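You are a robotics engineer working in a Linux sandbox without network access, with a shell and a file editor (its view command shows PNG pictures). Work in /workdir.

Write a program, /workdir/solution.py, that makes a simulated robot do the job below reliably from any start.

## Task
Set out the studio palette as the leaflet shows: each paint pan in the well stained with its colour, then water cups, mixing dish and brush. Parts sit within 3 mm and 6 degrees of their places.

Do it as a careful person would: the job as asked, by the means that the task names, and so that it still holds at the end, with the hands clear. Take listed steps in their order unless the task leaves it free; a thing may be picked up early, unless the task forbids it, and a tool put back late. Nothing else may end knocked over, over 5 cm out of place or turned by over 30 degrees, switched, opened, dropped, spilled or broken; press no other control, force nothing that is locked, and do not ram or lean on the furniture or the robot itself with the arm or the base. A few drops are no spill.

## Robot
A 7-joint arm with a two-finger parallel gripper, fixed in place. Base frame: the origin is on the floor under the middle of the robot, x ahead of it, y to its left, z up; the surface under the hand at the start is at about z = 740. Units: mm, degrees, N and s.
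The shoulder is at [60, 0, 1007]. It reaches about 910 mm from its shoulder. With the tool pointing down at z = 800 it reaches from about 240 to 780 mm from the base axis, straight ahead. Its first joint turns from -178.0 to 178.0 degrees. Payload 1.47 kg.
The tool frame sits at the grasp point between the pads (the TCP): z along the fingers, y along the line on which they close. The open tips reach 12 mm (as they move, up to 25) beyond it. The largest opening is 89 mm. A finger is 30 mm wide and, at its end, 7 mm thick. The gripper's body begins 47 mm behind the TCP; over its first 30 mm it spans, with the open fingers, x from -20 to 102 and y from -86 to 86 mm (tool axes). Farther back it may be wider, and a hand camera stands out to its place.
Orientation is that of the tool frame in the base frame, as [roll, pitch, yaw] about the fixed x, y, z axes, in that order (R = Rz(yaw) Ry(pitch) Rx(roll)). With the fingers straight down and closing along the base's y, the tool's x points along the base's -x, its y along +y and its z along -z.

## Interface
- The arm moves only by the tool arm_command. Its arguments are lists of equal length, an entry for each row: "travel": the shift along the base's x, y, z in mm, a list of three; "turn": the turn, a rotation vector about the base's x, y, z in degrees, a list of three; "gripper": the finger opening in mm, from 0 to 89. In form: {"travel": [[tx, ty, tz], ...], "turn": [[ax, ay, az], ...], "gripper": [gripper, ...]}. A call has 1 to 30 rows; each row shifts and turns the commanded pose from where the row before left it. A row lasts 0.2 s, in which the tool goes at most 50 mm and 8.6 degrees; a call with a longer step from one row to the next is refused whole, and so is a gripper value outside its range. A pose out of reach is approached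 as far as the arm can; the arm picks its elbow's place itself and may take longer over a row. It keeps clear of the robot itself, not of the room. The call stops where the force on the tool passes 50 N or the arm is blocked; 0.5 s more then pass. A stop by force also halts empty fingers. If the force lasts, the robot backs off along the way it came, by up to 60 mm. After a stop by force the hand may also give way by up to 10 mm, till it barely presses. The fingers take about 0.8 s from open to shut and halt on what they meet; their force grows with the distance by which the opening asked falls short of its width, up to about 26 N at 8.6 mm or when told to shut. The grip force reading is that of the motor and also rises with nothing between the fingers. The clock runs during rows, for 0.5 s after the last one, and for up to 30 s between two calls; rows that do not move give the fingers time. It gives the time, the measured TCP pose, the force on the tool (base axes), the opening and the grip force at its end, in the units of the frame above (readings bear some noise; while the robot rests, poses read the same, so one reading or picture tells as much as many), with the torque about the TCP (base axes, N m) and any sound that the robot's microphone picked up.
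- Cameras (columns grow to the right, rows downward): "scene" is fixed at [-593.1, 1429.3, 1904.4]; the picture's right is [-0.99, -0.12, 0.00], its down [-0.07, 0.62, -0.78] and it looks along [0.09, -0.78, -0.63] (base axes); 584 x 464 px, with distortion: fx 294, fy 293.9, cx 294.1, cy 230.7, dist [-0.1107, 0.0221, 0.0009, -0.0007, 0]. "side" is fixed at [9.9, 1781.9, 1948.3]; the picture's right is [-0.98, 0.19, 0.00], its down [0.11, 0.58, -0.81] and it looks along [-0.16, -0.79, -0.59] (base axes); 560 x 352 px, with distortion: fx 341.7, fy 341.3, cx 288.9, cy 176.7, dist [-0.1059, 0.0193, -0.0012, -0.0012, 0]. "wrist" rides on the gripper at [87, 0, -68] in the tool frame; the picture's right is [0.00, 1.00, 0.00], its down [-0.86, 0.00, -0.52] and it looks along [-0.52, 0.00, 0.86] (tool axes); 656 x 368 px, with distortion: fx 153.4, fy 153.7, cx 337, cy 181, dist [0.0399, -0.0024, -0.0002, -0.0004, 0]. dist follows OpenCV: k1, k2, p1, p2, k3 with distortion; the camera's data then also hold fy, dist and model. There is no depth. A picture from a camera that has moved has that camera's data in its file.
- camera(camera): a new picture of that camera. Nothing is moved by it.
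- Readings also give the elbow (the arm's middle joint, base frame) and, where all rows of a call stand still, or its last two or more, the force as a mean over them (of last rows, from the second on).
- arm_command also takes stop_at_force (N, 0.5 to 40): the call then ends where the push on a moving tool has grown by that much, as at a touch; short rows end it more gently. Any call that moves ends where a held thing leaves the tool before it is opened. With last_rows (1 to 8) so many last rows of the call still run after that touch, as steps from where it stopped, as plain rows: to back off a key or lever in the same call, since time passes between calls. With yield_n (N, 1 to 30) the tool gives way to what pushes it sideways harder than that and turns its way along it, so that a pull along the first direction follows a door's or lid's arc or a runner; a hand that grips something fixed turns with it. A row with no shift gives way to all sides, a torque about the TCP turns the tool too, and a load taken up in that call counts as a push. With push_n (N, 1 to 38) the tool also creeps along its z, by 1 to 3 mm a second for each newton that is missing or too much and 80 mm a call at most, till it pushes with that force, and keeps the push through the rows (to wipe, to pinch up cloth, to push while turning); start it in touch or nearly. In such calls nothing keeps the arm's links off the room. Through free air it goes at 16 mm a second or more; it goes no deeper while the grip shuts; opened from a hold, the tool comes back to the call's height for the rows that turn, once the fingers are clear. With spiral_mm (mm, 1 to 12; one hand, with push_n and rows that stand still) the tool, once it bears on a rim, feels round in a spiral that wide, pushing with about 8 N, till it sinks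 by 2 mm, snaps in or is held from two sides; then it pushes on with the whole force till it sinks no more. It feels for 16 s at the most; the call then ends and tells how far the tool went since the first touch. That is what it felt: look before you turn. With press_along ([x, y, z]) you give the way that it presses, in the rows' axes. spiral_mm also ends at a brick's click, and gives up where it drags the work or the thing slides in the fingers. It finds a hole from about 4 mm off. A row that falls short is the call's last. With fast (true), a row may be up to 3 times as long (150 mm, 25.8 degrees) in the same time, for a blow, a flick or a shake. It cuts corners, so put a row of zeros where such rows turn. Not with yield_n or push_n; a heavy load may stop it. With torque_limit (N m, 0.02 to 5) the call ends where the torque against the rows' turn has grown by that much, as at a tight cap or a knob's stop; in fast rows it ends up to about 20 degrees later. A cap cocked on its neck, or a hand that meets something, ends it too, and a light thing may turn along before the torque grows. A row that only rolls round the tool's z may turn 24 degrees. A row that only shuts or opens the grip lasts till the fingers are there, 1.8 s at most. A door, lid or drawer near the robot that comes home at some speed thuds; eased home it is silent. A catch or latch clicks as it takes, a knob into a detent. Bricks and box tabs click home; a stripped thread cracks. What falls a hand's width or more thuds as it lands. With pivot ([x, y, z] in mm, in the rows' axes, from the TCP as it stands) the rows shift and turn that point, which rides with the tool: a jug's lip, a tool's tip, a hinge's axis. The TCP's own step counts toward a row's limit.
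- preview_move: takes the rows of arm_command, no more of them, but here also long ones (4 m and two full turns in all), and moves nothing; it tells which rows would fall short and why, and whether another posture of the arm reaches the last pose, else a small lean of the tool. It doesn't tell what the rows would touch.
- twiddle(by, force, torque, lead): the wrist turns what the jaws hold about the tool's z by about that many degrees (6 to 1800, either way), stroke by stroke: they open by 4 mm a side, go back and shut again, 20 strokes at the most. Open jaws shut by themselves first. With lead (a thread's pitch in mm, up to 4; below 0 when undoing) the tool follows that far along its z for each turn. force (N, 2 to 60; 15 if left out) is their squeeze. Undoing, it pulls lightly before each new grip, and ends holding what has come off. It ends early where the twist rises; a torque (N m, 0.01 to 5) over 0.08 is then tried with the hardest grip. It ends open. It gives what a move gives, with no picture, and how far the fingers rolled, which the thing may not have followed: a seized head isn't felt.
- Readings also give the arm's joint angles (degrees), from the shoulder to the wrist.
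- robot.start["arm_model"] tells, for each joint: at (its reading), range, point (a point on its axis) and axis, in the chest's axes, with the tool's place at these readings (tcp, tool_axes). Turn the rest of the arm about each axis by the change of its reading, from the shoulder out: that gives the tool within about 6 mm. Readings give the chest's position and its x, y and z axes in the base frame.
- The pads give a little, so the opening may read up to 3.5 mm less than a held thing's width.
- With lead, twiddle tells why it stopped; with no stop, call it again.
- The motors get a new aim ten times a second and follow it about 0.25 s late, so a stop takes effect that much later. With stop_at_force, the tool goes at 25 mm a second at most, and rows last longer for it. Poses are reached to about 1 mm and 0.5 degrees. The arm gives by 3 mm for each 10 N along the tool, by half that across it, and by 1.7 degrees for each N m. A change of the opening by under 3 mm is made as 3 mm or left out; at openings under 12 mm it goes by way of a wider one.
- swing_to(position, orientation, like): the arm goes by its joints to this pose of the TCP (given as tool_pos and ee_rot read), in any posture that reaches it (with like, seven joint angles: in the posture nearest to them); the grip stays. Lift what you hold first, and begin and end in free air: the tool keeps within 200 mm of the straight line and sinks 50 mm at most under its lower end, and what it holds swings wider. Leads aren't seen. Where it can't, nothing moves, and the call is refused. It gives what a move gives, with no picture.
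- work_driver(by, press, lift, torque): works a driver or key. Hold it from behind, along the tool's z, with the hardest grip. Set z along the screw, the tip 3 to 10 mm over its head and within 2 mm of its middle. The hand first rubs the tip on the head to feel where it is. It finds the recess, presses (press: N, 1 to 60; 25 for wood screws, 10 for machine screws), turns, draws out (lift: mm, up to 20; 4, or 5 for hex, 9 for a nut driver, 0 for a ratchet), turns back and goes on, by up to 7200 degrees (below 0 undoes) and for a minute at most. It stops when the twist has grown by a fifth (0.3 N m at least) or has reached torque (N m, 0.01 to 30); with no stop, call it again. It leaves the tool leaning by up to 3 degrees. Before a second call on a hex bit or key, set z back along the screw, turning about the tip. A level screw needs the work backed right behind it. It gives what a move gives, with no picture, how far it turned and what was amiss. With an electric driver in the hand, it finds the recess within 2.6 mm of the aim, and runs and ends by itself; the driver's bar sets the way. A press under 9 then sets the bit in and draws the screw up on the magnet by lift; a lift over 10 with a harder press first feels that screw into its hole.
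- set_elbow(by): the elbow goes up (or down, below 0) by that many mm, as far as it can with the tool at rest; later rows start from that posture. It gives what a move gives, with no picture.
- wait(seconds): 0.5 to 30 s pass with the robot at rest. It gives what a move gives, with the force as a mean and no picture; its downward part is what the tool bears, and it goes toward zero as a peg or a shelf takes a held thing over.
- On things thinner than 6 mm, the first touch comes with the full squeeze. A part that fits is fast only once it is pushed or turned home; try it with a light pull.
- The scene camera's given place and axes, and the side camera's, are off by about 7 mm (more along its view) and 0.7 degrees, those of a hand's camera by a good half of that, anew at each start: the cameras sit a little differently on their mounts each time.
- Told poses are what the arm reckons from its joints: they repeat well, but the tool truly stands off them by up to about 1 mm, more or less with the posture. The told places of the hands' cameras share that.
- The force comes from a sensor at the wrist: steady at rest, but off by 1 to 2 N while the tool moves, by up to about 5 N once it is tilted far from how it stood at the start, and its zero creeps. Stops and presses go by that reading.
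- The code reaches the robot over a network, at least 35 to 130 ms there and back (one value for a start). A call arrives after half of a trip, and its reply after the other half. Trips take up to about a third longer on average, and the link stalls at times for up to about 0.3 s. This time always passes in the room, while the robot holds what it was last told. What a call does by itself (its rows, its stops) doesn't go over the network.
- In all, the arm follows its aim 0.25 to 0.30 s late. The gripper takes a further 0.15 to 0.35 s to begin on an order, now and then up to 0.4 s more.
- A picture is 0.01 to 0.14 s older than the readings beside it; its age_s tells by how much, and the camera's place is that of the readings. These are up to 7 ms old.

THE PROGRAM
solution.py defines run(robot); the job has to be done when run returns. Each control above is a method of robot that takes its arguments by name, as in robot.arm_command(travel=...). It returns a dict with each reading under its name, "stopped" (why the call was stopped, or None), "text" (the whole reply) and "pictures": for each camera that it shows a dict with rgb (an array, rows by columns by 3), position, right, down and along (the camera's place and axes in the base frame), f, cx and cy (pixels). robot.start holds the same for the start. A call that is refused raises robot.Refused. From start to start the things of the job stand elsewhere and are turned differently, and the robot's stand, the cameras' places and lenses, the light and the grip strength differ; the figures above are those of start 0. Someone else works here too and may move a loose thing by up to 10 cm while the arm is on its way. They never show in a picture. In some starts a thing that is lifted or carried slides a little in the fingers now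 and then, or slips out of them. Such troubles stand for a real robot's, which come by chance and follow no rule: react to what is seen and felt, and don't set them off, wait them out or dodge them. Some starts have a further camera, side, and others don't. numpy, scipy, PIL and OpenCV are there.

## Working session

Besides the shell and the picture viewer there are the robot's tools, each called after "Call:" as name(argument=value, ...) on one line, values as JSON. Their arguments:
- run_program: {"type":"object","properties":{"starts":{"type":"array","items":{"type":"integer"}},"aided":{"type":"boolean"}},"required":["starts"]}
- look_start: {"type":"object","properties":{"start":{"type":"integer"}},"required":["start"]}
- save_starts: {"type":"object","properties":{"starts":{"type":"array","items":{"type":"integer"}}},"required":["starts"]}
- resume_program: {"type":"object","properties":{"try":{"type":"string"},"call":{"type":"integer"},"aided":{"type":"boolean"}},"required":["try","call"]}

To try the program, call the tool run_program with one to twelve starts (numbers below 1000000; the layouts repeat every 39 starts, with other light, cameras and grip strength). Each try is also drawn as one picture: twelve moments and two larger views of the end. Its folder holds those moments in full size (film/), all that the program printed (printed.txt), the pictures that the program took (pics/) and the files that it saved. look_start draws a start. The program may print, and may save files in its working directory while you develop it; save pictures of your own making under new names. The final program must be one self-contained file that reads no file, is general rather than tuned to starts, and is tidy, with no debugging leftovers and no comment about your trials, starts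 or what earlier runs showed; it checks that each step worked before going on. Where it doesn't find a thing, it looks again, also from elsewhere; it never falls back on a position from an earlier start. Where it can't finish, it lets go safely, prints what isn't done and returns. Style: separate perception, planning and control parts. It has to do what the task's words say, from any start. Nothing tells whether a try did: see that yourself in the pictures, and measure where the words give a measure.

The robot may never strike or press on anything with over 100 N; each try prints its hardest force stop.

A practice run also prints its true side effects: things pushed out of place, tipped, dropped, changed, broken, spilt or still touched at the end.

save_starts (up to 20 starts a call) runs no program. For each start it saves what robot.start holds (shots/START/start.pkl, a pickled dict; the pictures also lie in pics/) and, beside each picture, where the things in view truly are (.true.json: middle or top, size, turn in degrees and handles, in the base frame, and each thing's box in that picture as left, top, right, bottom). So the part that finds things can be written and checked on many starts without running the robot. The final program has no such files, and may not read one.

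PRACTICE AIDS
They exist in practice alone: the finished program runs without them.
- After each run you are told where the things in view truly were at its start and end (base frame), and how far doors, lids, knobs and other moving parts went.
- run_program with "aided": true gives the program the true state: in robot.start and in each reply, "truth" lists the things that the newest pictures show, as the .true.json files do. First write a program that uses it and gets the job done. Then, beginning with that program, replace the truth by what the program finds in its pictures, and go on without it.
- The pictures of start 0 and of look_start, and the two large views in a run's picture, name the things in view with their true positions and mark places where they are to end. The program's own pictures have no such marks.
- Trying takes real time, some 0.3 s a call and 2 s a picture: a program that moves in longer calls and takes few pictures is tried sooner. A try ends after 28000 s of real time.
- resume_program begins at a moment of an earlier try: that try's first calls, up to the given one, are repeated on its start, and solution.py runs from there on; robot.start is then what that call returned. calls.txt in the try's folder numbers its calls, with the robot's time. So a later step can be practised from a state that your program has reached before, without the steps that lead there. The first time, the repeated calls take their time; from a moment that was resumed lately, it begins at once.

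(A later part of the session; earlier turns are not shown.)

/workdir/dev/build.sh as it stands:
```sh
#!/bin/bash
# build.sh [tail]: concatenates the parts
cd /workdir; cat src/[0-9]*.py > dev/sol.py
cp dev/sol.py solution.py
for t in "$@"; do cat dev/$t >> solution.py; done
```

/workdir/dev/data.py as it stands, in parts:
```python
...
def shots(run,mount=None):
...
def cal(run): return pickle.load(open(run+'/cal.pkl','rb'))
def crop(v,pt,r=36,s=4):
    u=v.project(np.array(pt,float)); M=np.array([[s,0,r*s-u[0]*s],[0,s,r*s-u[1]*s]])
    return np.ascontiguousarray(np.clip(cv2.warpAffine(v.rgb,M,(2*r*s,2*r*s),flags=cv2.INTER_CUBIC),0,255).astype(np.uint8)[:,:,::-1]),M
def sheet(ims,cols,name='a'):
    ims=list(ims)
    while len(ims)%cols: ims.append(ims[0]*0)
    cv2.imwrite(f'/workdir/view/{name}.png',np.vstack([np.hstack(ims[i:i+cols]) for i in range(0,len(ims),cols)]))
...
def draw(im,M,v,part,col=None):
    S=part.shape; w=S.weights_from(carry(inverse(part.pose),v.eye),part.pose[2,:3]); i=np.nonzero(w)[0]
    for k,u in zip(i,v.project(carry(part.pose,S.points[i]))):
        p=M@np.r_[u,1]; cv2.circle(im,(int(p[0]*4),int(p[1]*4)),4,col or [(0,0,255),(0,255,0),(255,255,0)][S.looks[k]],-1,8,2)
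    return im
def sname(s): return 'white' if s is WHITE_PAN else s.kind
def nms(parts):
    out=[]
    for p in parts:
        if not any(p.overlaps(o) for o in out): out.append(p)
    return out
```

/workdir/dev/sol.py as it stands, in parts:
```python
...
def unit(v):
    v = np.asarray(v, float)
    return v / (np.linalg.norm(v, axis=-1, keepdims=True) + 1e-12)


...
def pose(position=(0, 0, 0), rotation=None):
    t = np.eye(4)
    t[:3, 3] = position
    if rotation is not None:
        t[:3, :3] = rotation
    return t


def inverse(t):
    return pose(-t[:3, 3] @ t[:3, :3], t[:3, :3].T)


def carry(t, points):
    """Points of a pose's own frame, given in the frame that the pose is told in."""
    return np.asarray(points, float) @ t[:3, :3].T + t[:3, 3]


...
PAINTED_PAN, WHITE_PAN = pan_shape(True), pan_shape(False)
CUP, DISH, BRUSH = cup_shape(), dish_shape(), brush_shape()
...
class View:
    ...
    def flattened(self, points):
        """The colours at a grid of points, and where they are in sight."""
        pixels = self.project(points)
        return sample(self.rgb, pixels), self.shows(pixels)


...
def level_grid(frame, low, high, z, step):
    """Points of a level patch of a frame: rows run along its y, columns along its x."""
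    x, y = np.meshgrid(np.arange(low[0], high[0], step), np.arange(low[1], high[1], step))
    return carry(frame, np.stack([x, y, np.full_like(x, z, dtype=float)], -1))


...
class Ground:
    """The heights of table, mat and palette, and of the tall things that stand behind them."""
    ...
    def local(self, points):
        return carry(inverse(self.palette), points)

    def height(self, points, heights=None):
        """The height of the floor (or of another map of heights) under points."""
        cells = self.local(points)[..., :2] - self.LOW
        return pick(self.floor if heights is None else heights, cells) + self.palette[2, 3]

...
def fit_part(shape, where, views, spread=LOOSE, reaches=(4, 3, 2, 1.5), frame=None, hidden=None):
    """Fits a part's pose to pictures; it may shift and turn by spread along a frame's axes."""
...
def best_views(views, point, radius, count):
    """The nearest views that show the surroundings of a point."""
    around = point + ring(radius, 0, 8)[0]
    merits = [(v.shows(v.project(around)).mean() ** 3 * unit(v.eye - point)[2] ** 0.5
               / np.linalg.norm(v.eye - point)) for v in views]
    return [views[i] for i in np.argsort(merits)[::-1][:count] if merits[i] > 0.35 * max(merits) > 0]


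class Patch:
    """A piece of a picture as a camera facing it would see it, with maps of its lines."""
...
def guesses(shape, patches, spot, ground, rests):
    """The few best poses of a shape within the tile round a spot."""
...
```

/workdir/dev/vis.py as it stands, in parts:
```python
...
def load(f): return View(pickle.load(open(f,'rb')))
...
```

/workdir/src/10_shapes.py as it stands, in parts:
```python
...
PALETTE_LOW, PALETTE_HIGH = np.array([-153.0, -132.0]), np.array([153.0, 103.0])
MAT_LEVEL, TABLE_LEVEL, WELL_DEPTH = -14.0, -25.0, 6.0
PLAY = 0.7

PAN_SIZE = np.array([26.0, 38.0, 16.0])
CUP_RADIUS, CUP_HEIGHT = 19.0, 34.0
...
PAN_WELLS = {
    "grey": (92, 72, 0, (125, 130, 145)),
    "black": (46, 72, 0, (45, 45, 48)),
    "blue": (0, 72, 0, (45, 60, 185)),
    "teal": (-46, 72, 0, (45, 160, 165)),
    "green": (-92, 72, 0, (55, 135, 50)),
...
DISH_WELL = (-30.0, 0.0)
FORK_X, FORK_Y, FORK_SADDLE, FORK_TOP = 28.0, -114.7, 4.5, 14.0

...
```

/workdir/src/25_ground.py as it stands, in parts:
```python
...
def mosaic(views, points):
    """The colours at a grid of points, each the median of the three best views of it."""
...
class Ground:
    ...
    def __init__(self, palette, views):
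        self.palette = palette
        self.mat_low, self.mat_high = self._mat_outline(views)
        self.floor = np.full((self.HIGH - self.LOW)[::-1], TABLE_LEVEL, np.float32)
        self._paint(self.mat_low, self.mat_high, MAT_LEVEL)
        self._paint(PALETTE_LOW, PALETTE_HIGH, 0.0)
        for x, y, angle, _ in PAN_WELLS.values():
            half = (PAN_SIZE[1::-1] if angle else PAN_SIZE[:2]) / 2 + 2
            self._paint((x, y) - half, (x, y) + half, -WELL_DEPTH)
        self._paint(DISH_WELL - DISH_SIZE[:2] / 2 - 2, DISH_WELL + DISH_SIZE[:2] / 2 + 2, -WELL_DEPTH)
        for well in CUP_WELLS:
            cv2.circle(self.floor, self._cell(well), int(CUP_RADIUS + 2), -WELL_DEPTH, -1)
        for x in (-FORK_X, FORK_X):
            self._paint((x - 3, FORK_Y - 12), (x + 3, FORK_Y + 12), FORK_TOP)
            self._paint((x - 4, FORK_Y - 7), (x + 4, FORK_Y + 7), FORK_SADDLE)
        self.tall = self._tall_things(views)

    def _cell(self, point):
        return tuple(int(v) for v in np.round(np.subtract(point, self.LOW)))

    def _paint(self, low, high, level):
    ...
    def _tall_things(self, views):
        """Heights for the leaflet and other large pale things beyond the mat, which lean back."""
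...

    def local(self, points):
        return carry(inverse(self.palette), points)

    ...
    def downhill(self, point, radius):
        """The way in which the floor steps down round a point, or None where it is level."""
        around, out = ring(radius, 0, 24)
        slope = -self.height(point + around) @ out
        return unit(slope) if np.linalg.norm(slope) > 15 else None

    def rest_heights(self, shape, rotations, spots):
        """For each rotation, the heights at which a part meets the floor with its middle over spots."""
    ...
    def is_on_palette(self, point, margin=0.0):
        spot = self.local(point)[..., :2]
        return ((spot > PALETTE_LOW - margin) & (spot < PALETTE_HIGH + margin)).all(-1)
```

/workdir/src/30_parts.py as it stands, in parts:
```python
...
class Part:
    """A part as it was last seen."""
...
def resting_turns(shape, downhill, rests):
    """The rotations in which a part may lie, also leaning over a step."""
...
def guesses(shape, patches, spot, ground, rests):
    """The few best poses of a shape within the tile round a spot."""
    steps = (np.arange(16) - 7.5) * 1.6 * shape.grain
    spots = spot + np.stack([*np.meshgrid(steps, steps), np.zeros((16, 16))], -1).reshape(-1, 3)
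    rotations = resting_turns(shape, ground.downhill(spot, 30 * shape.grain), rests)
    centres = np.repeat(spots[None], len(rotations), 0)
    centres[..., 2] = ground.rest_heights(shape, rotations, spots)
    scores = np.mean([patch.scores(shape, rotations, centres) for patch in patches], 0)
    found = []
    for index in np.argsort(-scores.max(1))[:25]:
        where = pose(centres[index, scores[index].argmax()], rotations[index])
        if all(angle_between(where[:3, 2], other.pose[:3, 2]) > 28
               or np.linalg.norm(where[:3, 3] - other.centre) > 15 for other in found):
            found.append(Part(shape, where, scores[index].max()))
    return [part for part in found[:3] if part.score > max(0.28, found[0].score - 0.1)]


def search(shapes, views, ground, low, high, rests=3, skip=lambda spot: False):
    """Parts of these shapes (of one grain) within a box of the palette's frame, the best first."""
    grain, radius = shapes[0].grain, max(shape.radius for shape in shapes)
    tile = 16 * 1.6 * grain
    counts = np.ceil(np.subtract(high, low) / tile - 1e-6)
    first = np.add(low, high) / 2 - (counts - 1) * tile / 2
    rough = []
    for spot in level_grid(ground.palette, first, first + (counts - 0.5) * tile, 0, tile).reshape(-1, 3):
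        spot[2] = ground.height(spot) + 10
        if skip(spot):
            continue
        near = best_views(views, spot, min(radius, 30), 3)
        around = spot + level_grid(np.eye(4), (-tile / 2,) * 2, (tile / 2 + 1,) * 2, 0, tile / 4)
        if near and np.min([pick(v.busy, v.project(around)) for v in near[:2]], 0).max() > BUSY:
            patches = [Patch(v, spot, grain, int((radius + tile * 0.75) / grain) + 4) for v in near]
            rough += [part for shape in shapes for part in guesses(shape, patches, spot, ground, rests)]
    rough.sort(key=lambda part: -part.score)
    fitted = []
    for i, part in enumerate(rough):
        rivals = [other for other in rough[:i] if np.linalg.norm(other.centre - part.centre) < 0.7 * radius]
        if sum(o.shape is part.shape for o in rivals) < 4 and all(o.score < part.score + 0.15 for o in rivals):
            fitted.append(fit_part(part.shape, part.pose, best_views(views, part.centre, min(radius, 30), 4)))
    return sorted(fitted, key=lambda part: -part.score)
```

View /workdir/view/a.png

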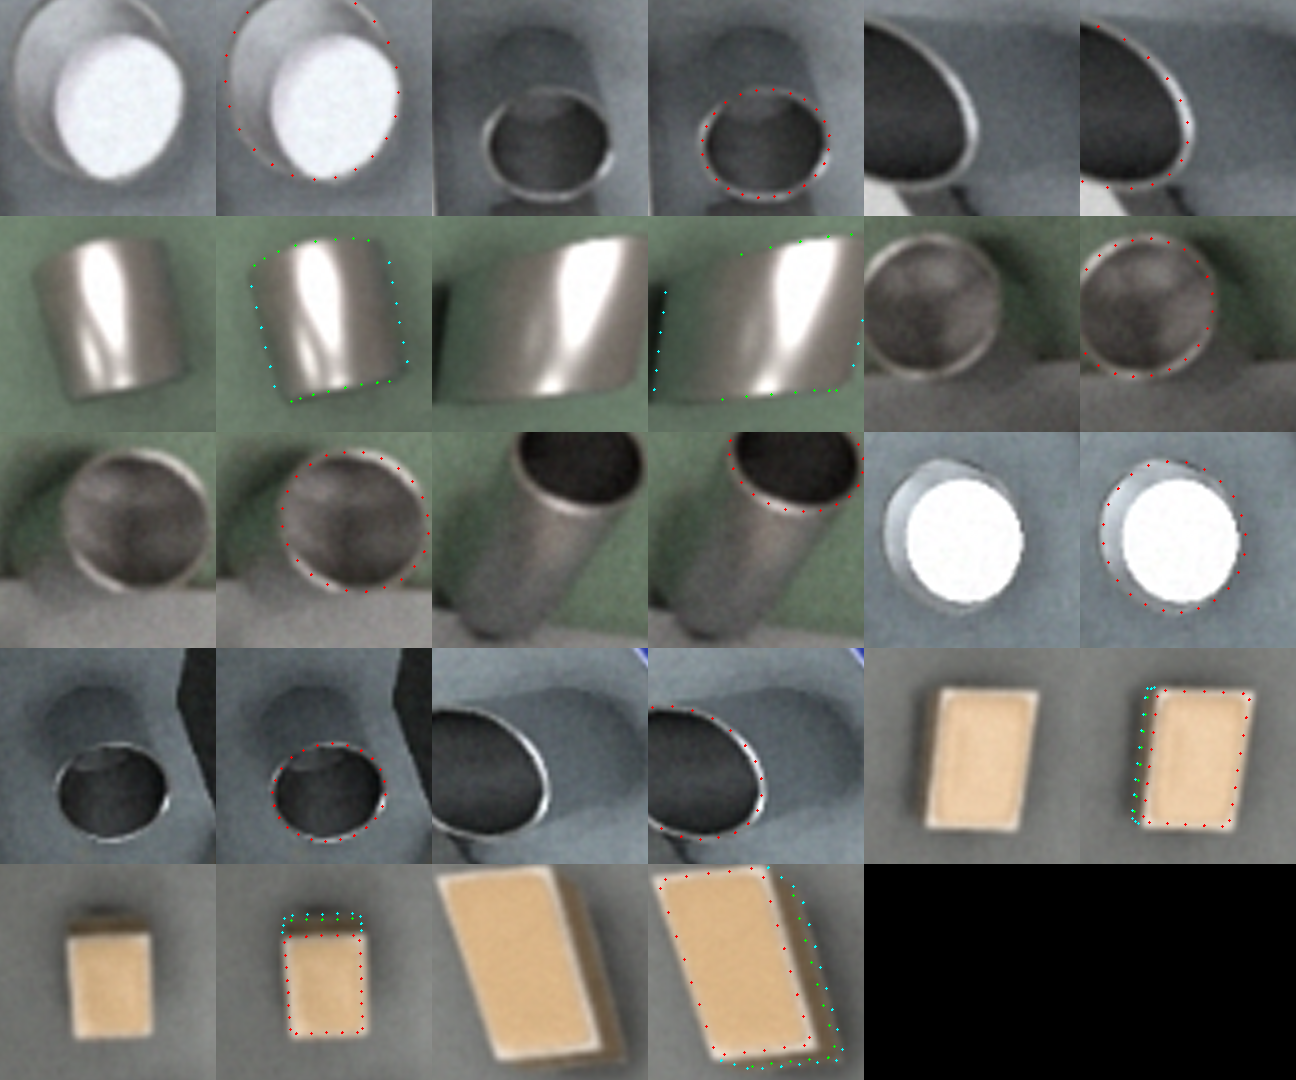

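```bash
cd /workdir && python3 - <<'E'
p='/workdir/src/30_parts.py'
s=open(p).read()
s=s.replace("""        rivals = [other for other in rough[:i] if np.linalg.norm(other.centre - part.centre) < 0.7 * radius]
        if sum(o.shape is part.shape for o in rivals) < 4 and all(o.score < part.score + 0.15 for o in rivals):
""","""        rivals = [other.score for other in rough[:i] if other.shape is part.shape
                  and np.linalg.norm(other.centre - part.centre) < 0.7 * radius]
        if len(rivals) < 4 and max(rivals, default=0) < part.score + 0.12:
""")
s=s.replace("max(0.28, found[0].score - 0.1)","max(0.25, found[0].score - 0.1)")
open(p,'w').write(s)
E
dev/build.sh log.py gather.py; cd dev; cat > t12.py <<'E'
from data import *
for r in ('007_start15','007_start23','006_start2'):
    run='/workdir/runs/'+r
    V=shots(run); C=cal(run); P=C['P']
    g=level_grid(P,(-360,-170),(360,160),-14,8); on=(np.abs(carry(inverse(P),g)[...,0])>175)
    pal=level_grid(P,(-150,-125),(150,100),0,6)
    print(r)
    for v in V[:24:2]:
        c,ok=v.flattened(g); c2,ok2=v.flattened(pal)
        print(v.tag[:5],np.median(c[ok&on],0).round() if (ok&on).sum()>30 else '-',np.median(c2[ok2],0).round() if ok2.sum()>100 else '-',v.rgb[340:360,300:360].mean((0,1)).round())
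E
python3 t12.py; export OMP_NUM_THREADS=1; (python3 t7.py 006_start{1,2,4} 007_start{8,9,15} > /tmp/a &  python3 t7.py 007_start{16,19,22,23,32,37} >/tmp/b; wait); cat /tmp/a /tmp/b | grep -E "dish \[|^brush|^  cup"| cut -c1-190
```

```text
007_start15
cal [149. 157. 162.] [221. 219. 218.] [66. 63. 60.]
cal [135. 140. 144.] [175. 172. 169.] [130. 131. 136.]
cal [138. 142. 148.] [188. 182. 179.] [132. 129. 123.]
surve [133. 139. 144.] [208. 207. 204.] [73. 66. 55.]
surve [116. 120. 124.] [192. 196. 196.] [104. 110. 111.]
surve [142. 148. 153.] [191. 188. 184.] [181. 180. 177.]
surve [124. 130. 135.] [243. 244. 242.] [119. 130. 116.]
surve [136. 142. 147.] [220. 220. 218.] [56. 52. 46.]
surve [145. 152. 157.] [226. 226. 223.] [58. 58. 59.]
brown [128. 135. 139.] - [66. 64. 57.]
yello [120. 125. 127.] - [110. 115. 119.]
black [138. 145. 150.] [216. 216. 214.] [64. 63. 58.]
007_start23
cal [133. 131. 129.] [193. 181. 170.] [164. 154. 146.]
cal [137. 136. 133.] [168. 155. 145.] [101.  95.  86.]
cal [118. 117. 114.] [162. 149. 138.] [114. 105. 101.]
surve [128. 128. 125.] [214. 201. 187.] [135. 127. 116.]
surve [110. 107. 105.] [208. 198. 185.] [127. 120. 109.]
surve [146. 143. 139.] [181. 171. 159.] [169. 159. 146.]
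surve [118. 117. 114.] [225. 213. 199.] [155. 148. 141.]
surve [149. 149. 145.] [243. 228. 213.] [177. 167. 159.]
surve [138. 137. 134.] [211. 198. 185.] [162. 151. 144.]
yello [121. 120. 117.] [214. 202. 189.] [130. 124. 114.]
black [145. 144. 141.] [211. 197. 183.] [124. 118. 106.]
brown [89. 86. 84.] [203. 189. 176.] [136. 130. 118.]
006_start2
cal [102. 113. 117.] [155. 159. 159.] [126. 131. 131.]
cal [100. 109. 115.] [155. 157. 157.] [133. 137. 138.]
cal [107. 118. 123.] [148. 150. 149.] [111. 115. 113.]
surve [ 96. 106. 109.] [164. 168. 166.] [101. 105. 105.]
surve [107. 118. 123.] [145. 152. 149.] [138. 141. 141.]
surve [ 90. 100. 103.] [176. 182. 180.] [135. 139. 141.]
surve [103. 114. 119.] [166. 170. 169.] [130. 134. 136.]
pink  [103. 113. 118.] [177. 183. 181.] [105. 109. 106.]
mixin [87. 95. 97.] [168. 172. 169.] [108. 113. 110.]
brown [111. 122. 127.] [182. 187. 184.] [109. 112. 109.]
black [87. 94. 96.] [185. 188. 186.] [116. 122. 117.]
white [85. 93. 97.] [140. 144. 142.] [92. 99. 96.]
006_start1 dish [(array([-304.,   50.,    2.]), 0.63), (array([-402.,   48.,    3.]), 0.22)] 5.4
brush [(array([ -2.6, 143.7, -12. ]), array([ 1.  ,  0.01, -0.03]), 0.36), (array([  7.8, 143.8, -11.3]), array([ 1.,  0., -0.]), 0.3), (array([  1.7, 143.4,  -6.8]), array([-1.  , -0.01, -0
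  cup    0.27 [0, 0, 0.27] [216.  89.   3.] tilt 86 -
006_start2 dish [(array([-265.,   56.,    2.]), 0.59), (array([-378.,   47.,   -0.]), 0.22)] 5.5
brush [(array([ -3. , 143.2, -10.3]), array([ 1.  ,  0.  , -0.02]), 0.33), (array([  4.3, 142.7,  -9.5]), array([-1.  ,  0.  , -0.03]), 0.3), (array([  5.9, 142.6,  -8.4]), array([-1.  , -0.
  cup    0.33 [0, 0.23, 0.33] [361. 134.   4.] tilt 1 small  [ 1.7 -0.2  0.7] tilt 0
006_start4 dish [(array([-265.,   55.,    2.]), 0.71), (array([418., 154.,  -1.]), 0.24)] 5.7
brush [(array([  4. , 143.8, -11.3]), array([ 1.,  0., -0.]), 0.41), (array([ -1.8, 143.7, -11.8]), array([ 1.  ,  0.01, -0.03]), 0.4), (array([  2.6, 143.8, -10.7]), array([-1.  , -0.  , -0
  cup    0.40 [0, 0.2, 0.4] [286. 105.   4.] tilt 0 small  [-0.8 -1.   0.2] tilt 0
  cup    0.36 [0, 0.3, 0.36] [181. 212.  -4.] tilt 92 small  [-0.6 -0.8  1.1] tilt 90
007_start8 dish [(array([-266.,   54.,    2.]), 0.6), (array([419., 189.,  -1.]), 0.22)] 3.6
brush [(array([ -1. , 144. ,  -7.2]), array([ 1.  , -0.05, -0.03]), 0.34), (array([ -0.9, 145.9,  -7.2]), array([ 1.  , -0.01,  0.  ]), 0.34), (array([  5. , 144.3, -10.9]), array([-1.  , -0
  cup    0.39 [0, 0.19, 0.39] [288. 164.   2.] tilt 0 small  [ 0.1 -3.  -3.9] tilt 0
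  cup    0.34 [0, 0.21, 0.34] [ 288. -152.   -2.] tilt 81 -
  cup    0.32 [0, 0.13, 0.32] [237.  51.   4.] tilt 2 -
007_start9 dish [(array([-265.,   55.,    2.]), 0.7), (array([-279.,  -23.,    2.]), 0.25)] 5.2
brush [(array([ -0.5, 142.1,  -9.2]), array([ 1.  ,  0.02, -0.05]), 0.44), (array([ -0.6, 142.2,  -9.3]), array([ 1.  ,  0.02, -0.05]), 0.43), (array([  6.8, 143.5, -10.8]), array([-1.  , -0
  cup    0.41 [0.16, 0.28, 0.41] [406. 114.  -6.] tilt 95 small  [ 0.7  5.2 -0.8] tilt 90
  cup    0.35 [0, 0, 0.35] [206.  58.   4.] tilt 1 small  [-1.5  1.4  0.2] tilt 0
007_start15 dish [(array([-265.,   54.,    1.]), 0.65), (array([403., 199.,   0.]), 0.2)] 5.4
brush [(array([  0.1, 145.3,  -3.1]), array([ 1.  ,  0.02, -0.05]), 0.37), (array([ -1. , 144.3,  -9.8]), array([1.  , 0.02, 0.02]), 0.31), (array([  8.3, 144.3, -10.5]), array([-1.  , -0.03
  cup    0.32 [0, 0.2, 0.32] [418. 131.  -4.] tilt 31 -
  cup    0.27 [0, 0, 0.28] [-416.  -22.   -9.] tilt 93 -
007_start16 dish [(array([-265.,   55.,    2.]), 0.63), (array([403., 189.,   1.]), 0.22)] 5.2
brush [(array([ -0.7, 140.1,  -5.5]), array([ 1., -0.,  0.]), 0.42), (array([ -1.6, 143.5, -10.6]), array([ 1.  ,  0.01, -0.02]), 0.36), (array([-10.6, 140.2,  -5.6]), array([-1.  ,  0.  , -
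  cup    0.41 [0, 0.17, 0.41] [355. 137.   4.] tilt 1 -
  cup    0.33 [0, 0.29, 0.33] [205. 213.  -5.] tilt 90 small  [2.4 0.8 0.2] tilt 90
  cup    0.29 [0, 0, 0.31] [-423.    7.   -8.] tilt 79 -
007_start19 dish [(array([-265.,   55.,    2.]), 0.62), (array([404., 182.,   0.]), 0.23)] 4.9
brush [(array([  0.1, 145.1,  -1.6]), array([ 1.  ,  0.02, -0.03]), 0.48), (array([ -1.3, 141.1,  -7.6]), array([ 1.  ,  0.01, -0.03]), 0.37), (array([  6.8, 144.1, -11.7]), array([-1.  , -0
007_start22 dish [(array([-265.,   54.,    2.]), 0.62), (array([402., 202.,   3.]), 0.21)] 3.2
brush [(array([ -1.8, 142.4,  -9.4]), array([ 1.  ,  0.02, -0.05]), 0.42), (array([ -0.8, 146.5,  -4.6]), array([ 1.  , -0.  , -0.02]), 0.39), (array([  5.2, 143. ,  -9.4]), array([-1.  , -0
  cup    0.41 [0, 0.17, 0.41] [296. 157.   5.] tilt 0 -
  cup    0.33 [0, 0.19, 0.33] [361.  97.   5.] tilt 0 small  [-2.7  0.7  1.6] tilt 0
007_start23 dish [(array([-265.,   55.,    2.]), 0.58), (array([404., 156.,  -0.]), 0.26)] 3.2
brush [(array([ -0.1, 140.1,  -5.1]), array([ 1.  , -0.  , -0.01]), 0.44), (array([ -0.9, 142.2,  -8.7]), array([ 1.  ,  0.03, -0.06]), 0.41), (array([  1.2, 140.4,  -5.4]), array([-1.  , -0
  cup    0.40 [0, 0, 0.4] [ 91. 186.  -1.] tilt 23 small  [-1.4  2.9  1.6] tilt 24
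  cup    0.34 [0, 0, 0.34] [365. 151.  11.] tilt 96 -
007_start32 dish [(array([-284.,   31.,    2.]), 0.68), (array([416., 189.,  -1.]), 0.19)] 4.0
brush [(array([ -1.8, 141.8,  -8.5]), array([ 1.  ,  0.02, -0.05]), 0.41), (array([ -1.8, 142. ,  -8.4]), array([ 1.  ,  0.02, -0.05]), 0.41), (array([  3.1, 144.7,  -9.1]), array([-1.  , -0
007_start37 dish [(array([-265.,   55.,    2.]), 0.69), (array([403., 185.,   1.]), 0.21)] 4.6
brush [(array([ -0.6, 140.3,  -6. ]), array([ 1., -0., -0.]), 0.45), (array([ -0.4, 140.3,  -6. ]), array([ 1., -0., -0.]), 0.44), (array([ -0.5, 140.3,  -6.1]), array([-1.  , -0.  , -0.01])
  cup    0.49 [0, 0, 0.49] [199. 185.  -0.] tilt 26 small  [-1.9 -0.4  0.7] tilt 25
  cup    0.47 [0, 0, 0.47] [190.   3.   4.] tilt 1 -
  cup    0.30 [0, 0.18, 0.3] [-387.  -32.    7.] tilt 88 -
```

```bash
cd /workdir/dev; cat > t13.py <<'E'
from data import *
import sys
for r,xy in [('007_start15',(189,79)),('007_start19',(342,213)),('007_start32',(208,135))]:
    run='/workdir/runs/'+r
    V=[v for v in shots(run) if v.tag in('cal','survey')]; C=cal(run); G=Ground(C['P'],V)
    for d in ((0,0),(14,14),(-14,14),(14,-14)):
        spot=carry(C['P'],np.r_[np.add(xy,d),0]); spot[2]=G.height(spot)+10
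        near=best_views(V,spot,25,3); pt=[Patch(v,spot,1.25,43) for v in near]
        print(r,d,[V.index(v) for v in near],[(np.round(G.local(p.centre)),round(p.tilt),round(p.score,2)) for p in guesses(CUP,pt,spot,G,3)])
E
python3 t13.py
```

```text
007_start15 (0, 0) [14, 11, 13] [(array([190.,  79.,   3.]), 0, np.float64(0.37)), (array([186.,  78.,   5.]), 90, np.float64(0.3))]
007_start15 (14, 14) [14, 11, 13] []
007_start15 (-14, 14) [14, 11, 0] []
007_start15 (14, -14) [14, 11, 13] [(array([197.,  49.,   5.]), 90, np.float64(0.26))]
007_start19 (0, 0) [12, 11] [(array([335., 214.,  -6.]), 90, np.float64(0.38)), (array([327., 216.,  -6.]), 90, np.float64(0.33)), (array([341., 214.,  -6.]), 90, np.float64(0.31))]
007_start19 (14, 14) [12, 11] [(array([341., 212.,  -6.]), 90, np.float64(0.38)), (array([341., 212.,  -6.]), 90, np.float64(0.29))]
007_start19 (-14, 14) [12, 11] [(array([337., 212.,  -6.]), 90, np.float64(0.38)), (array([323., 214.,  -6.]), 90, np.float64(0.31)), (array([339., 212.,  -6.]), 90, np.float64(0.31))]
007_start19 (14, -14) [12, 11] [(array([341., 214.,  -6.]), 90, np.float64(0.38)), (array([341., 214.,  -6.]), 90, np.float64(0.37)), (array([349., 214.,  -6.]), 90, np.float64(0.28))]
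007_start32 (0, 0) [11, 14, 12] [(array([221., 141.,   5.]), 90, np.float64(0.25))]
007_start32 (14, 14) [11, 12, 13] [(array([221., 141.,   3.]), 0, np.float64(0.38))]
007_start32 (-14, 14) [11, 14, 12] []
007_start32 (14, -14) [14, 11, 13] [(array([222., 142.,   3.]), 0, np.float64(0.32)), (array([221., 141.,   5.]), 90, np.float64(0.26)), (array([219., 139.,   5.]), 90, np.float64(0.25))]
```

```bash
cd /workdir && python3 - <<'E'
p='/workdir/src/30_parts.py'
s=open(p).read()
s=s.replace("""    steps = (np.arange(16) - 7.5) * 1.6 * shape.grain
    spots = spot + np.stack([*np.meshgrid(steps, steps), np.zeros((16, 16))], -1).reshape(-1, 3)
    rotations = resting_turns(shape, ground.downhill(spot, 30 * shape.grain), rests)
    centres = np.repeat(spots[None], len(rotations), 0)
    centres[..., 2] = ground.rest_heights(shape, rotations, spots)
""","""    step = 1.6 * shape.grain
    spots = level_grid(pose(spot, ground.palette[:3, :3]), [-7.5 * step] * 2, [8 * step] * 2, 0, step)
    spots = spots.reshape(-1, 3)
    rotations = resting_turns(shape, ground.downhill(spot, 30 * shape.grain), rests)
    centres = np.repeat(spots[None], len(rotations), 0)
    centres[..., 2] = ground.rest_heights(shape, rotations, spots)
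    if shape is BRUSH:
        rotations, centres = np.vstack([rotations] * 2), np.vstack([centres, centres + Z * CRADLE_HEIGHT])
""")
s+='''def paint_colour(part, views, ground):
    """The colour of a pan's paint where it is well lit and free of glare, as in white light."""
    width, length, height = PAN_SIZE
    across, along = np.meshgrid(np.linspace(-0.25, 0.25, 3), np.linspace(-0.3, 0.3, 5))
    faces = [(Z, np.stack([across * width, along * length, np.full_like(along, height / 2)], -1))]
    for out, run, half in ((X, Y * length, width / 2), (Y, X * width, length / 2)):
        faces += [(side * out, side * out * half + along[..., None] * run + Z * (2.7 + across[..., None] * 4))
                  for side in (-1, 1)]
    colours = []
    for view in best_views(views, part.centre, 20, 5):
        for normal, points in faces:
            normal = part.pose[:3, :3] @ normal
            colour, seen = view.flattened(carry(part.pose, points))
            if normal[2] > 0.6 and normal @ unit(view.eye - part.centre) > 0.35 and seen.mean() > 0.7:
                colours.append(np.median(colour[seen], 0) / ground.light(view))
    colours.sort(key=lambda colour: colour.min() / colour.max())
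    return np.median(colours[:len(colours) // 2 + 1], 0) if colours else None


'''
open(p,'w').write(s)
p='/workdir/src/10_shapes.py'
s=open(p).read()
s=s.replace("FORK_X, FORK_Y","CRADLE_HEIGHT = 10.5\nFORK_X, FORK_Y")
open(p,'w').write(s)
p='/workdir/src/25_ground.py'
s=open(p).read()
s=s.replace("""        self.tall = self._tall_things(views)
""","""        self.tall = self._tall_things(views)
        white = mosaic(views, level_grid(palette, PALETTE_LOW, PALETTE_HIGH, 0, 5))[0]
        white = np.median(white, (0, 1))
        self.cast = white / white.mean()
""")
s=s.replace("""    def local(self, points):
""","""    def light(self, view):
        \"\"\"How bright a picture is, by the mat, and the colour of its light, by the palette.\"\"\"
        points = level_grid(self.palette, self.mat_low + 5, self.mat_high - 5, MAT_LEVEL, 10)
        colours, seen = view.flattened(points)
        seen &= ~self.is_on_palette(points, 15)
        return self.cast * (np.median(colours[seen]) / MAT_GREY if seen.sum() > 20 else 1.0)

    def local(self, points):
""")
open(p,'w').write(s)
p='/workdir/src/10_shapes.py'
s=open(p).read()
s=s.replace("PLAY = 0.7\n","PLAY = 0.7\nMAT_GREY = 130.0\n")
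open(p,'w').write(s)
E
dev/build.sh log.py gather.py; cd dev; export OMP_NUM_THREADS=1; (python3 t7.py 006_start{1,2,4} 007_start{8,9,15} > /tmp/a &  python3 t7.py 007_start{16,19,22,23,32,37} >/tmp/b; wait); cat /tmp/a /tmp/b | grep -E "dish \[|^  brush|^  cup"| cut -c1-100
cat > t14.py <<'E'
from data import *
SH=dict(pan=PAINTED_PAN,white=WHITE_PAN,cup=CUP,dish=DISH,brush=BRUSH)
cols={}
for run in sorted(glob.glob('/workdir/runs/00[67]_*')):
    r=run.split('/')[-1]
    V=[v for v in shots(run) if v.tag in('cal','survey')]; C=cal(run); G=Ground(C['P'],V)
    ps=nms([Part(SH[n],T,s) for n,T,s in pickle.load(open('/tmp/fits_%s.pkl'%r,'rb'))])
    got=set(); fp=[]
    for p in ps:
        if p.shape.kind!='pan': continue
        tr=min(C['truth'],key=lambda t:np.linalg.norm(t['centre']-p.centre)); d=np.linalg.norm(p.centre-tr['centre'])
        if d<6 and 'pan' in tr['name']:
            n=tr['name'].split()[0]; got.add(n); cols.setdefault(n,[]).append(paint_colour(p,V,G))
            if abs(p.tilt-tr['tilt'])>6 or p.score<.45: print('   ',n,sname(p.shape),round(p.score,2),round(p.tilt),tr['tilt'])
        elif p.score>.3: fp.append((sname(p.shape),round(p.score,2),*np.round(G.local(p.centre)[:2]).tolist()))
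    print(r,'missing',set(PAN_WELLS)-got,fp)
for n,c in cols.items():
    c=np.array(c); L=np.log(c+20); print(n,np.median(c,0).round(),L.mean(1).std().round(2),(L-L.mean(1,keepdims=True)).std(0).round(2),c.mean(1).min().round(),c.mean(1).max().round())
pickle.dump(cols,open('/tmp/cols.pkl','wb'))
E
python3 t14.py
```

```text
006_start1 dish [(array([-304.,   50.,    2.]), 0.63), (array([-415.,   29.,   -4.]), 0.25)] 4.9
  brush  0.55 [0.2, 0.22, 0.2] [  1. 143.   2.] tilt 90 -
  cup    0.37 [0, 0.17, 0.37] [186.  84.   5.] tilt 1 -
006_start2 dish [(array([-265.,   56.,    2.]), 0.58), (array([416., 162.,   2.]), 0.23)] 4.7
  brush  0.58 [0.18, 0.23, 0] [  1. 144.   1.] tilt 90 -
  cup    0.33 [0, 0.25, 0.33] [361. 134.   4.] tilt 1 small  [ 1.7 -0.2  0.7] tilt 0
006_start4 dish [(array([-265.,   55.,    2.]), 0.71), (array([418., 154.,  -1.]), 0.25)] 5.5
  brush  0.65 [0.26, 0.26, 0.16] [  1. 143.   2.] tilt 90 -
  cup    0.40 [0, 0.2, 0.4] [286. 105.   4.] tilt 0 small  [-0.8 -1.   0.2] tilt 0
  cup    0.36 [0, 0.31, 0.36] [181. 212.  -4.] tilt 92 small  [-0.6 -0.8  1.2] tilt 90
007_start8 dish [(array([-266.,   54.,    2.]), 0.6), (array([415., 122.,  -8.]), 0.21)] 4.8
  brush  0.58 [0.25, 0.24, 0] [  1. 143.   2.] tilt 90 -
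  cup    0.40 [0, 0.21, 0.4] [ 292. -152.   -2.] tilt 80 -
  cup    0.39 [0, 0.16, 0.39] [289. 164.   2.] tilt 0 small  [ 0.1 -3.  -4. ] tilt 0
  cup    0.33 [0, 0.13, 0.33] [237.  51.   4.] tilt 2 -
007_start9 dish [(array([-265.,   55.,    2.]), 0.7), (array([415., 149.,   0.]), 0.22)] 3.4
  brush  0.63 [0.26, 0, 0.18] [  1. 143.   2.] tilt 90 -
  cup    0.41 [0.17, 0.28, 0.41] [406. 114.  -6.] tilt 95 small  [ 0.6  5.  -0.8] tilt 90
  cup    0.37 [0.14, 0.3, 0.37] [417. 166.  -2.] tilt 35 -
  cup    0.35 [0, 0, 0.35] [206.  58.   4.] tilt 1 small  [-1.5  1.4  0.2] tilt 0
007_start15 dish [(array([-265.,   54.,    1.]), 0.65), (array([420., 167.,  -3.]), 0.17)] 3.4
  brush  0.60 [0.24, 0.22, 0] [  1. 143.   2.] tilt 90 -
  cup    0.36 [0.1, 0, 0.36] [418. 145.  -3.] tilt 32 -
  cup    0.33 [0, 0.11, 0.33] [190.  80.   4.] tilt 1 small  [ 1.3  0.3 -0.1] tilt 0
007_start16 dish [(array([-265.,   55.,    2.]), 0.63), (array([403., 198.,   1.]), 0.21)] 4.8
  brush  0.55 [0, 0.26, 0] [  1. 143.   2.] tilt 90 -
  cup    0.40 [0, 0.23, 0.4] [355. 137.   4.] tilt 1 -
  cup    0.33 [0, 0.27, 0.33] [205. 213.  -5.] tilt 90 small  [2.3 0.8 0.2] tilt 90
  cup    0.28 [0, 0.24, 0.31] [-424.   21.  -10.] tilt 77 -
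007_start19 dish [(array([-265.,   55.,    2.]), 0.62), (array([404., 182.,   0.]), 0.23)] 4.7
  brush  0.58 [0, 0, 0] [  1. 143.   2.] tilt 90 -
007_start22 dish [(array([-265.,   54.,    2.]), 0.62), (array([402., 202.,   3.]), 0.21)] 4.6
  brush  0.64 [0.26, 0.25, 0.16] [  1. 143.   2.] tilt 90 -
  cup    0.41 [0, 0.17, 0.41] [296. 157.   5.] tilt 0 -
  cup    0.33 [0, 0.19, 0.33] [361.  97.   5.] tilt 0 small  [-2.7  0.7  1.6] tilt 0
007_start23 dish [(array([-265.,   55.,    2.]), 0.58), (array([404., 155.,   1.]), 0.26)] 4.3
  brush  0.57 [0.21, 0.26, 0] [  1. 143.   2.] tilt 90 -
  cup    0.40 [0, 0, 0.4] [ 91. 186.  -1.] tilt 23 small  [-1.3  2.8  1.7] tilt 24
  cup    0.34 [0, 0, 0.34] [365. 150.  10.] tilt 96 -
007_start32 dish [(array([-284.,   31.,    2.]), 0.68), (array([-397.,   33.,   -5.]), 0.23)] 3.3
  brush  0.60 [0.27, 0.29, 0] [  1. 143.   2.] tilt 90 -
007_start37 dish [(array([-265.,   55.,    2.]), 0.69), (array([403., 196.,   3.]), 0.19)] 2.9
  brush  0.65 [0.23, 0.24, 0] [  1. 143.   2.] tilt 90 -
  cup    0.47 [0, 0, 0.47] [190.   3.   4.] tilt 0 -
  cup    0.46 [0, 0, 0.46] [199. 185.  -1.] tilt 25 small  [-1.7 -0.4  0.5] tilt 25
  cup    0.29 [0, 0, 0.29] [-362. -116.    7.] tilt 41 -
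    grey pan 0.42 26 25
006_start1 missing set() [('white', 0.38, 447.0, 175.0), ('white', 0.37, -454.0, 48.0), ('white', 0.33, -12.0, 88.0), ('pan', 0.31, 436.0, 133.0)]
    brown white 0.58 84 90
006_start2 missing set() [('white', 0.38, 446.0, 161.0), ('pan', 0.32, 436.0, 131.0), ('white', 0.31, 445.0, 215.0)]
006_start4 missing set() [('white', 0.42, 449.0, 162.0), ('pan', 0.36, 439.0, 124.0), ('white', 0.33, -160.0, -190.0), ('white', 0.32, -77.0, 88.0), ('white', 0.31, 50.0, 154.0), ('white', 0.31, 448.0, 218.0), ('white', 0.3, -123.0, 236.0)]
007_start15 missing set() [('white', 0.38, 447.0, 175.0), ('pan', 0.3, 439.0, 117.0)]
007_start16 missing set() [('white', 0.37, 448.0, 180.0), ('white', 0.31, -11.0, 90.0)]
007_start19 missing set() [('white', 0.38, 446.0, 163.0), ('white', 0.33, 340.0, 213.0), ('white', 0.32, 445.0, 217.0)]
    red pan 0.59 25 31
007_start22 missing set() [('white', 0.4, 449.0, 165.0), ('white', 0.37, -272.0, -27.0), ('pan', 0.36, 368.0, -174.0), ('pan', 0.33, 434.0, 189.0), ('white', 0.32, -78.0, -183.0), ('white', 0.32, 337.0, -158.0), ('white', 0.31, 448.0, 208.0), ('pan', 0.3, 438.0, 124.0)]
007_start23 missing set() [('white', 0.39, 451.0, 174.0), ('white', 0.37, 369.0, -110.0), ('white', 0.36, 322.0, -173.0)]
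007_start32 missing set() [('white', 0.37, 448.0, 176.0), ('white', 0.34, 434.0, 218.0), ('white', 0.33, 448.0, 219.0), ('pan', 0.33, 441.0, 128.0), ('pan', 0.32, -265.0, -20.0), ('pan', 0.31, 435.0, 166.0)]
007_start37 missing set() [('white', 0.41, 448.0, 175.0), ('white', 0.33, 434.0, 216.0), ('white', 0.32, 410.0, 175.0), ('white', 0.3, 63.0, 124.0), ('white', 0.3, 105.0, 122.0)]
007_start8 missing set() [('white', 0.42, 452.0, 174.0), ('white', 0.38, 213.0, -158.0), ('white', 0.35, 450.0, 208.0), ('white', 0.35, 415.0, 177.0), ('white', 0.31, -51.0, 88.0), ('pan', 0.3, 11.0, 130.0)]
    pink white 0.5 19 25
007_start9 missing set() [('white', 0.41, 444.0, 164.0), ('pan', 0.35, 439.0, 207.0), ('white', 0.3, -10.0, 90.0)]
purple [ 97.  52. 142.] 0.04 [0.02 0.05 0.04] 90.0 105.0
teal [ 34. 156. 163.] 0.07 [0.05 0.03 0.02] 92.0 127.0
white [228. 235. 245.] 0.07 [0.02 0.   0.02] 203.0 265.0
blue [ 46.  66. 187.] 0.07 [0.03 0.01 0.03] 89.0 117.0
beige [200. 178. 146.] 0.07 [0.02 0.01 0.01] 139.0 186.0
brown [89. 62. 48.] 0.13 [0.05 0.01 0.05] 44.0 80.0
red [193.  39.  39.] 0.06 [0.04 0.02 0.03] 72.0 99.0
green [ 56. 128.  50.] 0.05 [0.01 0.02 0.02] 67.0 87.0
yellow [202. 194.  32.] 0.11 [0.05 0.05 0.1 ] 113.0 162.0
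gold [188. 141.  43.] 0.04 [0.02 0.02 0.04] 116.0 137.0
orange [213. 116.  32.] 0.08 [0.07 0.04 0.1 ] 97.0 133.0
black [48. 50. 52.] 0.15 [0.01 0.01 0.02] 30.0 62.0
pink [202.  97. 147.] 0.11 [0.02 0.02 0.02] 114.0 162.0
grey [126. 132. 144.] 0.05 [0.01 0.   0.01] 118.0 141.0
```

```bash
cd /workdir/dev; cat > t11.py <<'E'
from data import *
import sys
ims=[]
for r,xy in [('007_start32',(221,141)),('007_start32',(335,160)),('007_start19',(228,213)),('007_start15',(264,152)),('007_start23',(340,160))]:
    run='/workdir/runs/'+r
    V=[v for v in shots(run) if v.tag in('cal','survey')]; C=cal(run); G=Ground(C['P'],V)
    S=CUP; c=carry(C['P'],(*xy,0)); near=best_views(V,c,25,5)
    pt=[Patch(v,c,1.25,44) for v in near]
    g=guesses(S,pt,c,G,3)
    print(r,[(np.round(G.local(p.centre)),round(p.tilt),round(p.score,2)) for p in g])
    if g:
        p=fit_part(S,g[0].pose,near); print('   ',np.round(G.local(p.centre)),round(p.tilt),round(p.score,2),[round(fit_part(S,p.pose,[v],reaches=(1.5,)).score,2) for v in near])
    for v in (near*3)[:5]:
        im,M=crop(v,c,42,3); ims.append(draw(im,M,v,p) if g else im)
sheet(ims,5)
E
python3 t11.py
```

```text
007_start32 [(array([220., 140.,   3.]), 0, np.float64(0.28))]
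    [222. 140.   5.] 0 0.33 [0.07, 0.06, 0.32, 0.56, 0.42]
007_start32 [(array([336., 157.,   3.]), 0, np.float64(0.39)), (array([338., 155.,   5.]), 90, np.float64(0.35)), (array([338., 155.,   5.]), 90, np.float64(0.29))]
    [337. 156.   3.] 1 0.3 [0.12, 0.46]
007_start19 [(array([229., 214.,  -6.]), 90, np.float64(0.36)), (array([227., 214.,  -6.]), 90, np.float64(0.33))]
    [228. 213.  -5.] 92 0.27 [0.2, 0.28, 0.24, 0.2]
007_start15 [(array([267., 155.,   3.]), 0, np.float64(0.34))]
    [264. 153.   5.] 1 0.28 [0.14, 0.1, 0.48, 0.4, 0.37]
007_start23 [(array([339., 159.,   3.]), 0, np.float64(0.35)), (array([339., 159.,   5.]), 90, np.float64(0.3)), (array([337., 155.,   5.]), 90, np.float64(0.3))]
    [339. 158.   2.] 1 0.28 [0.1, 0.43]
```

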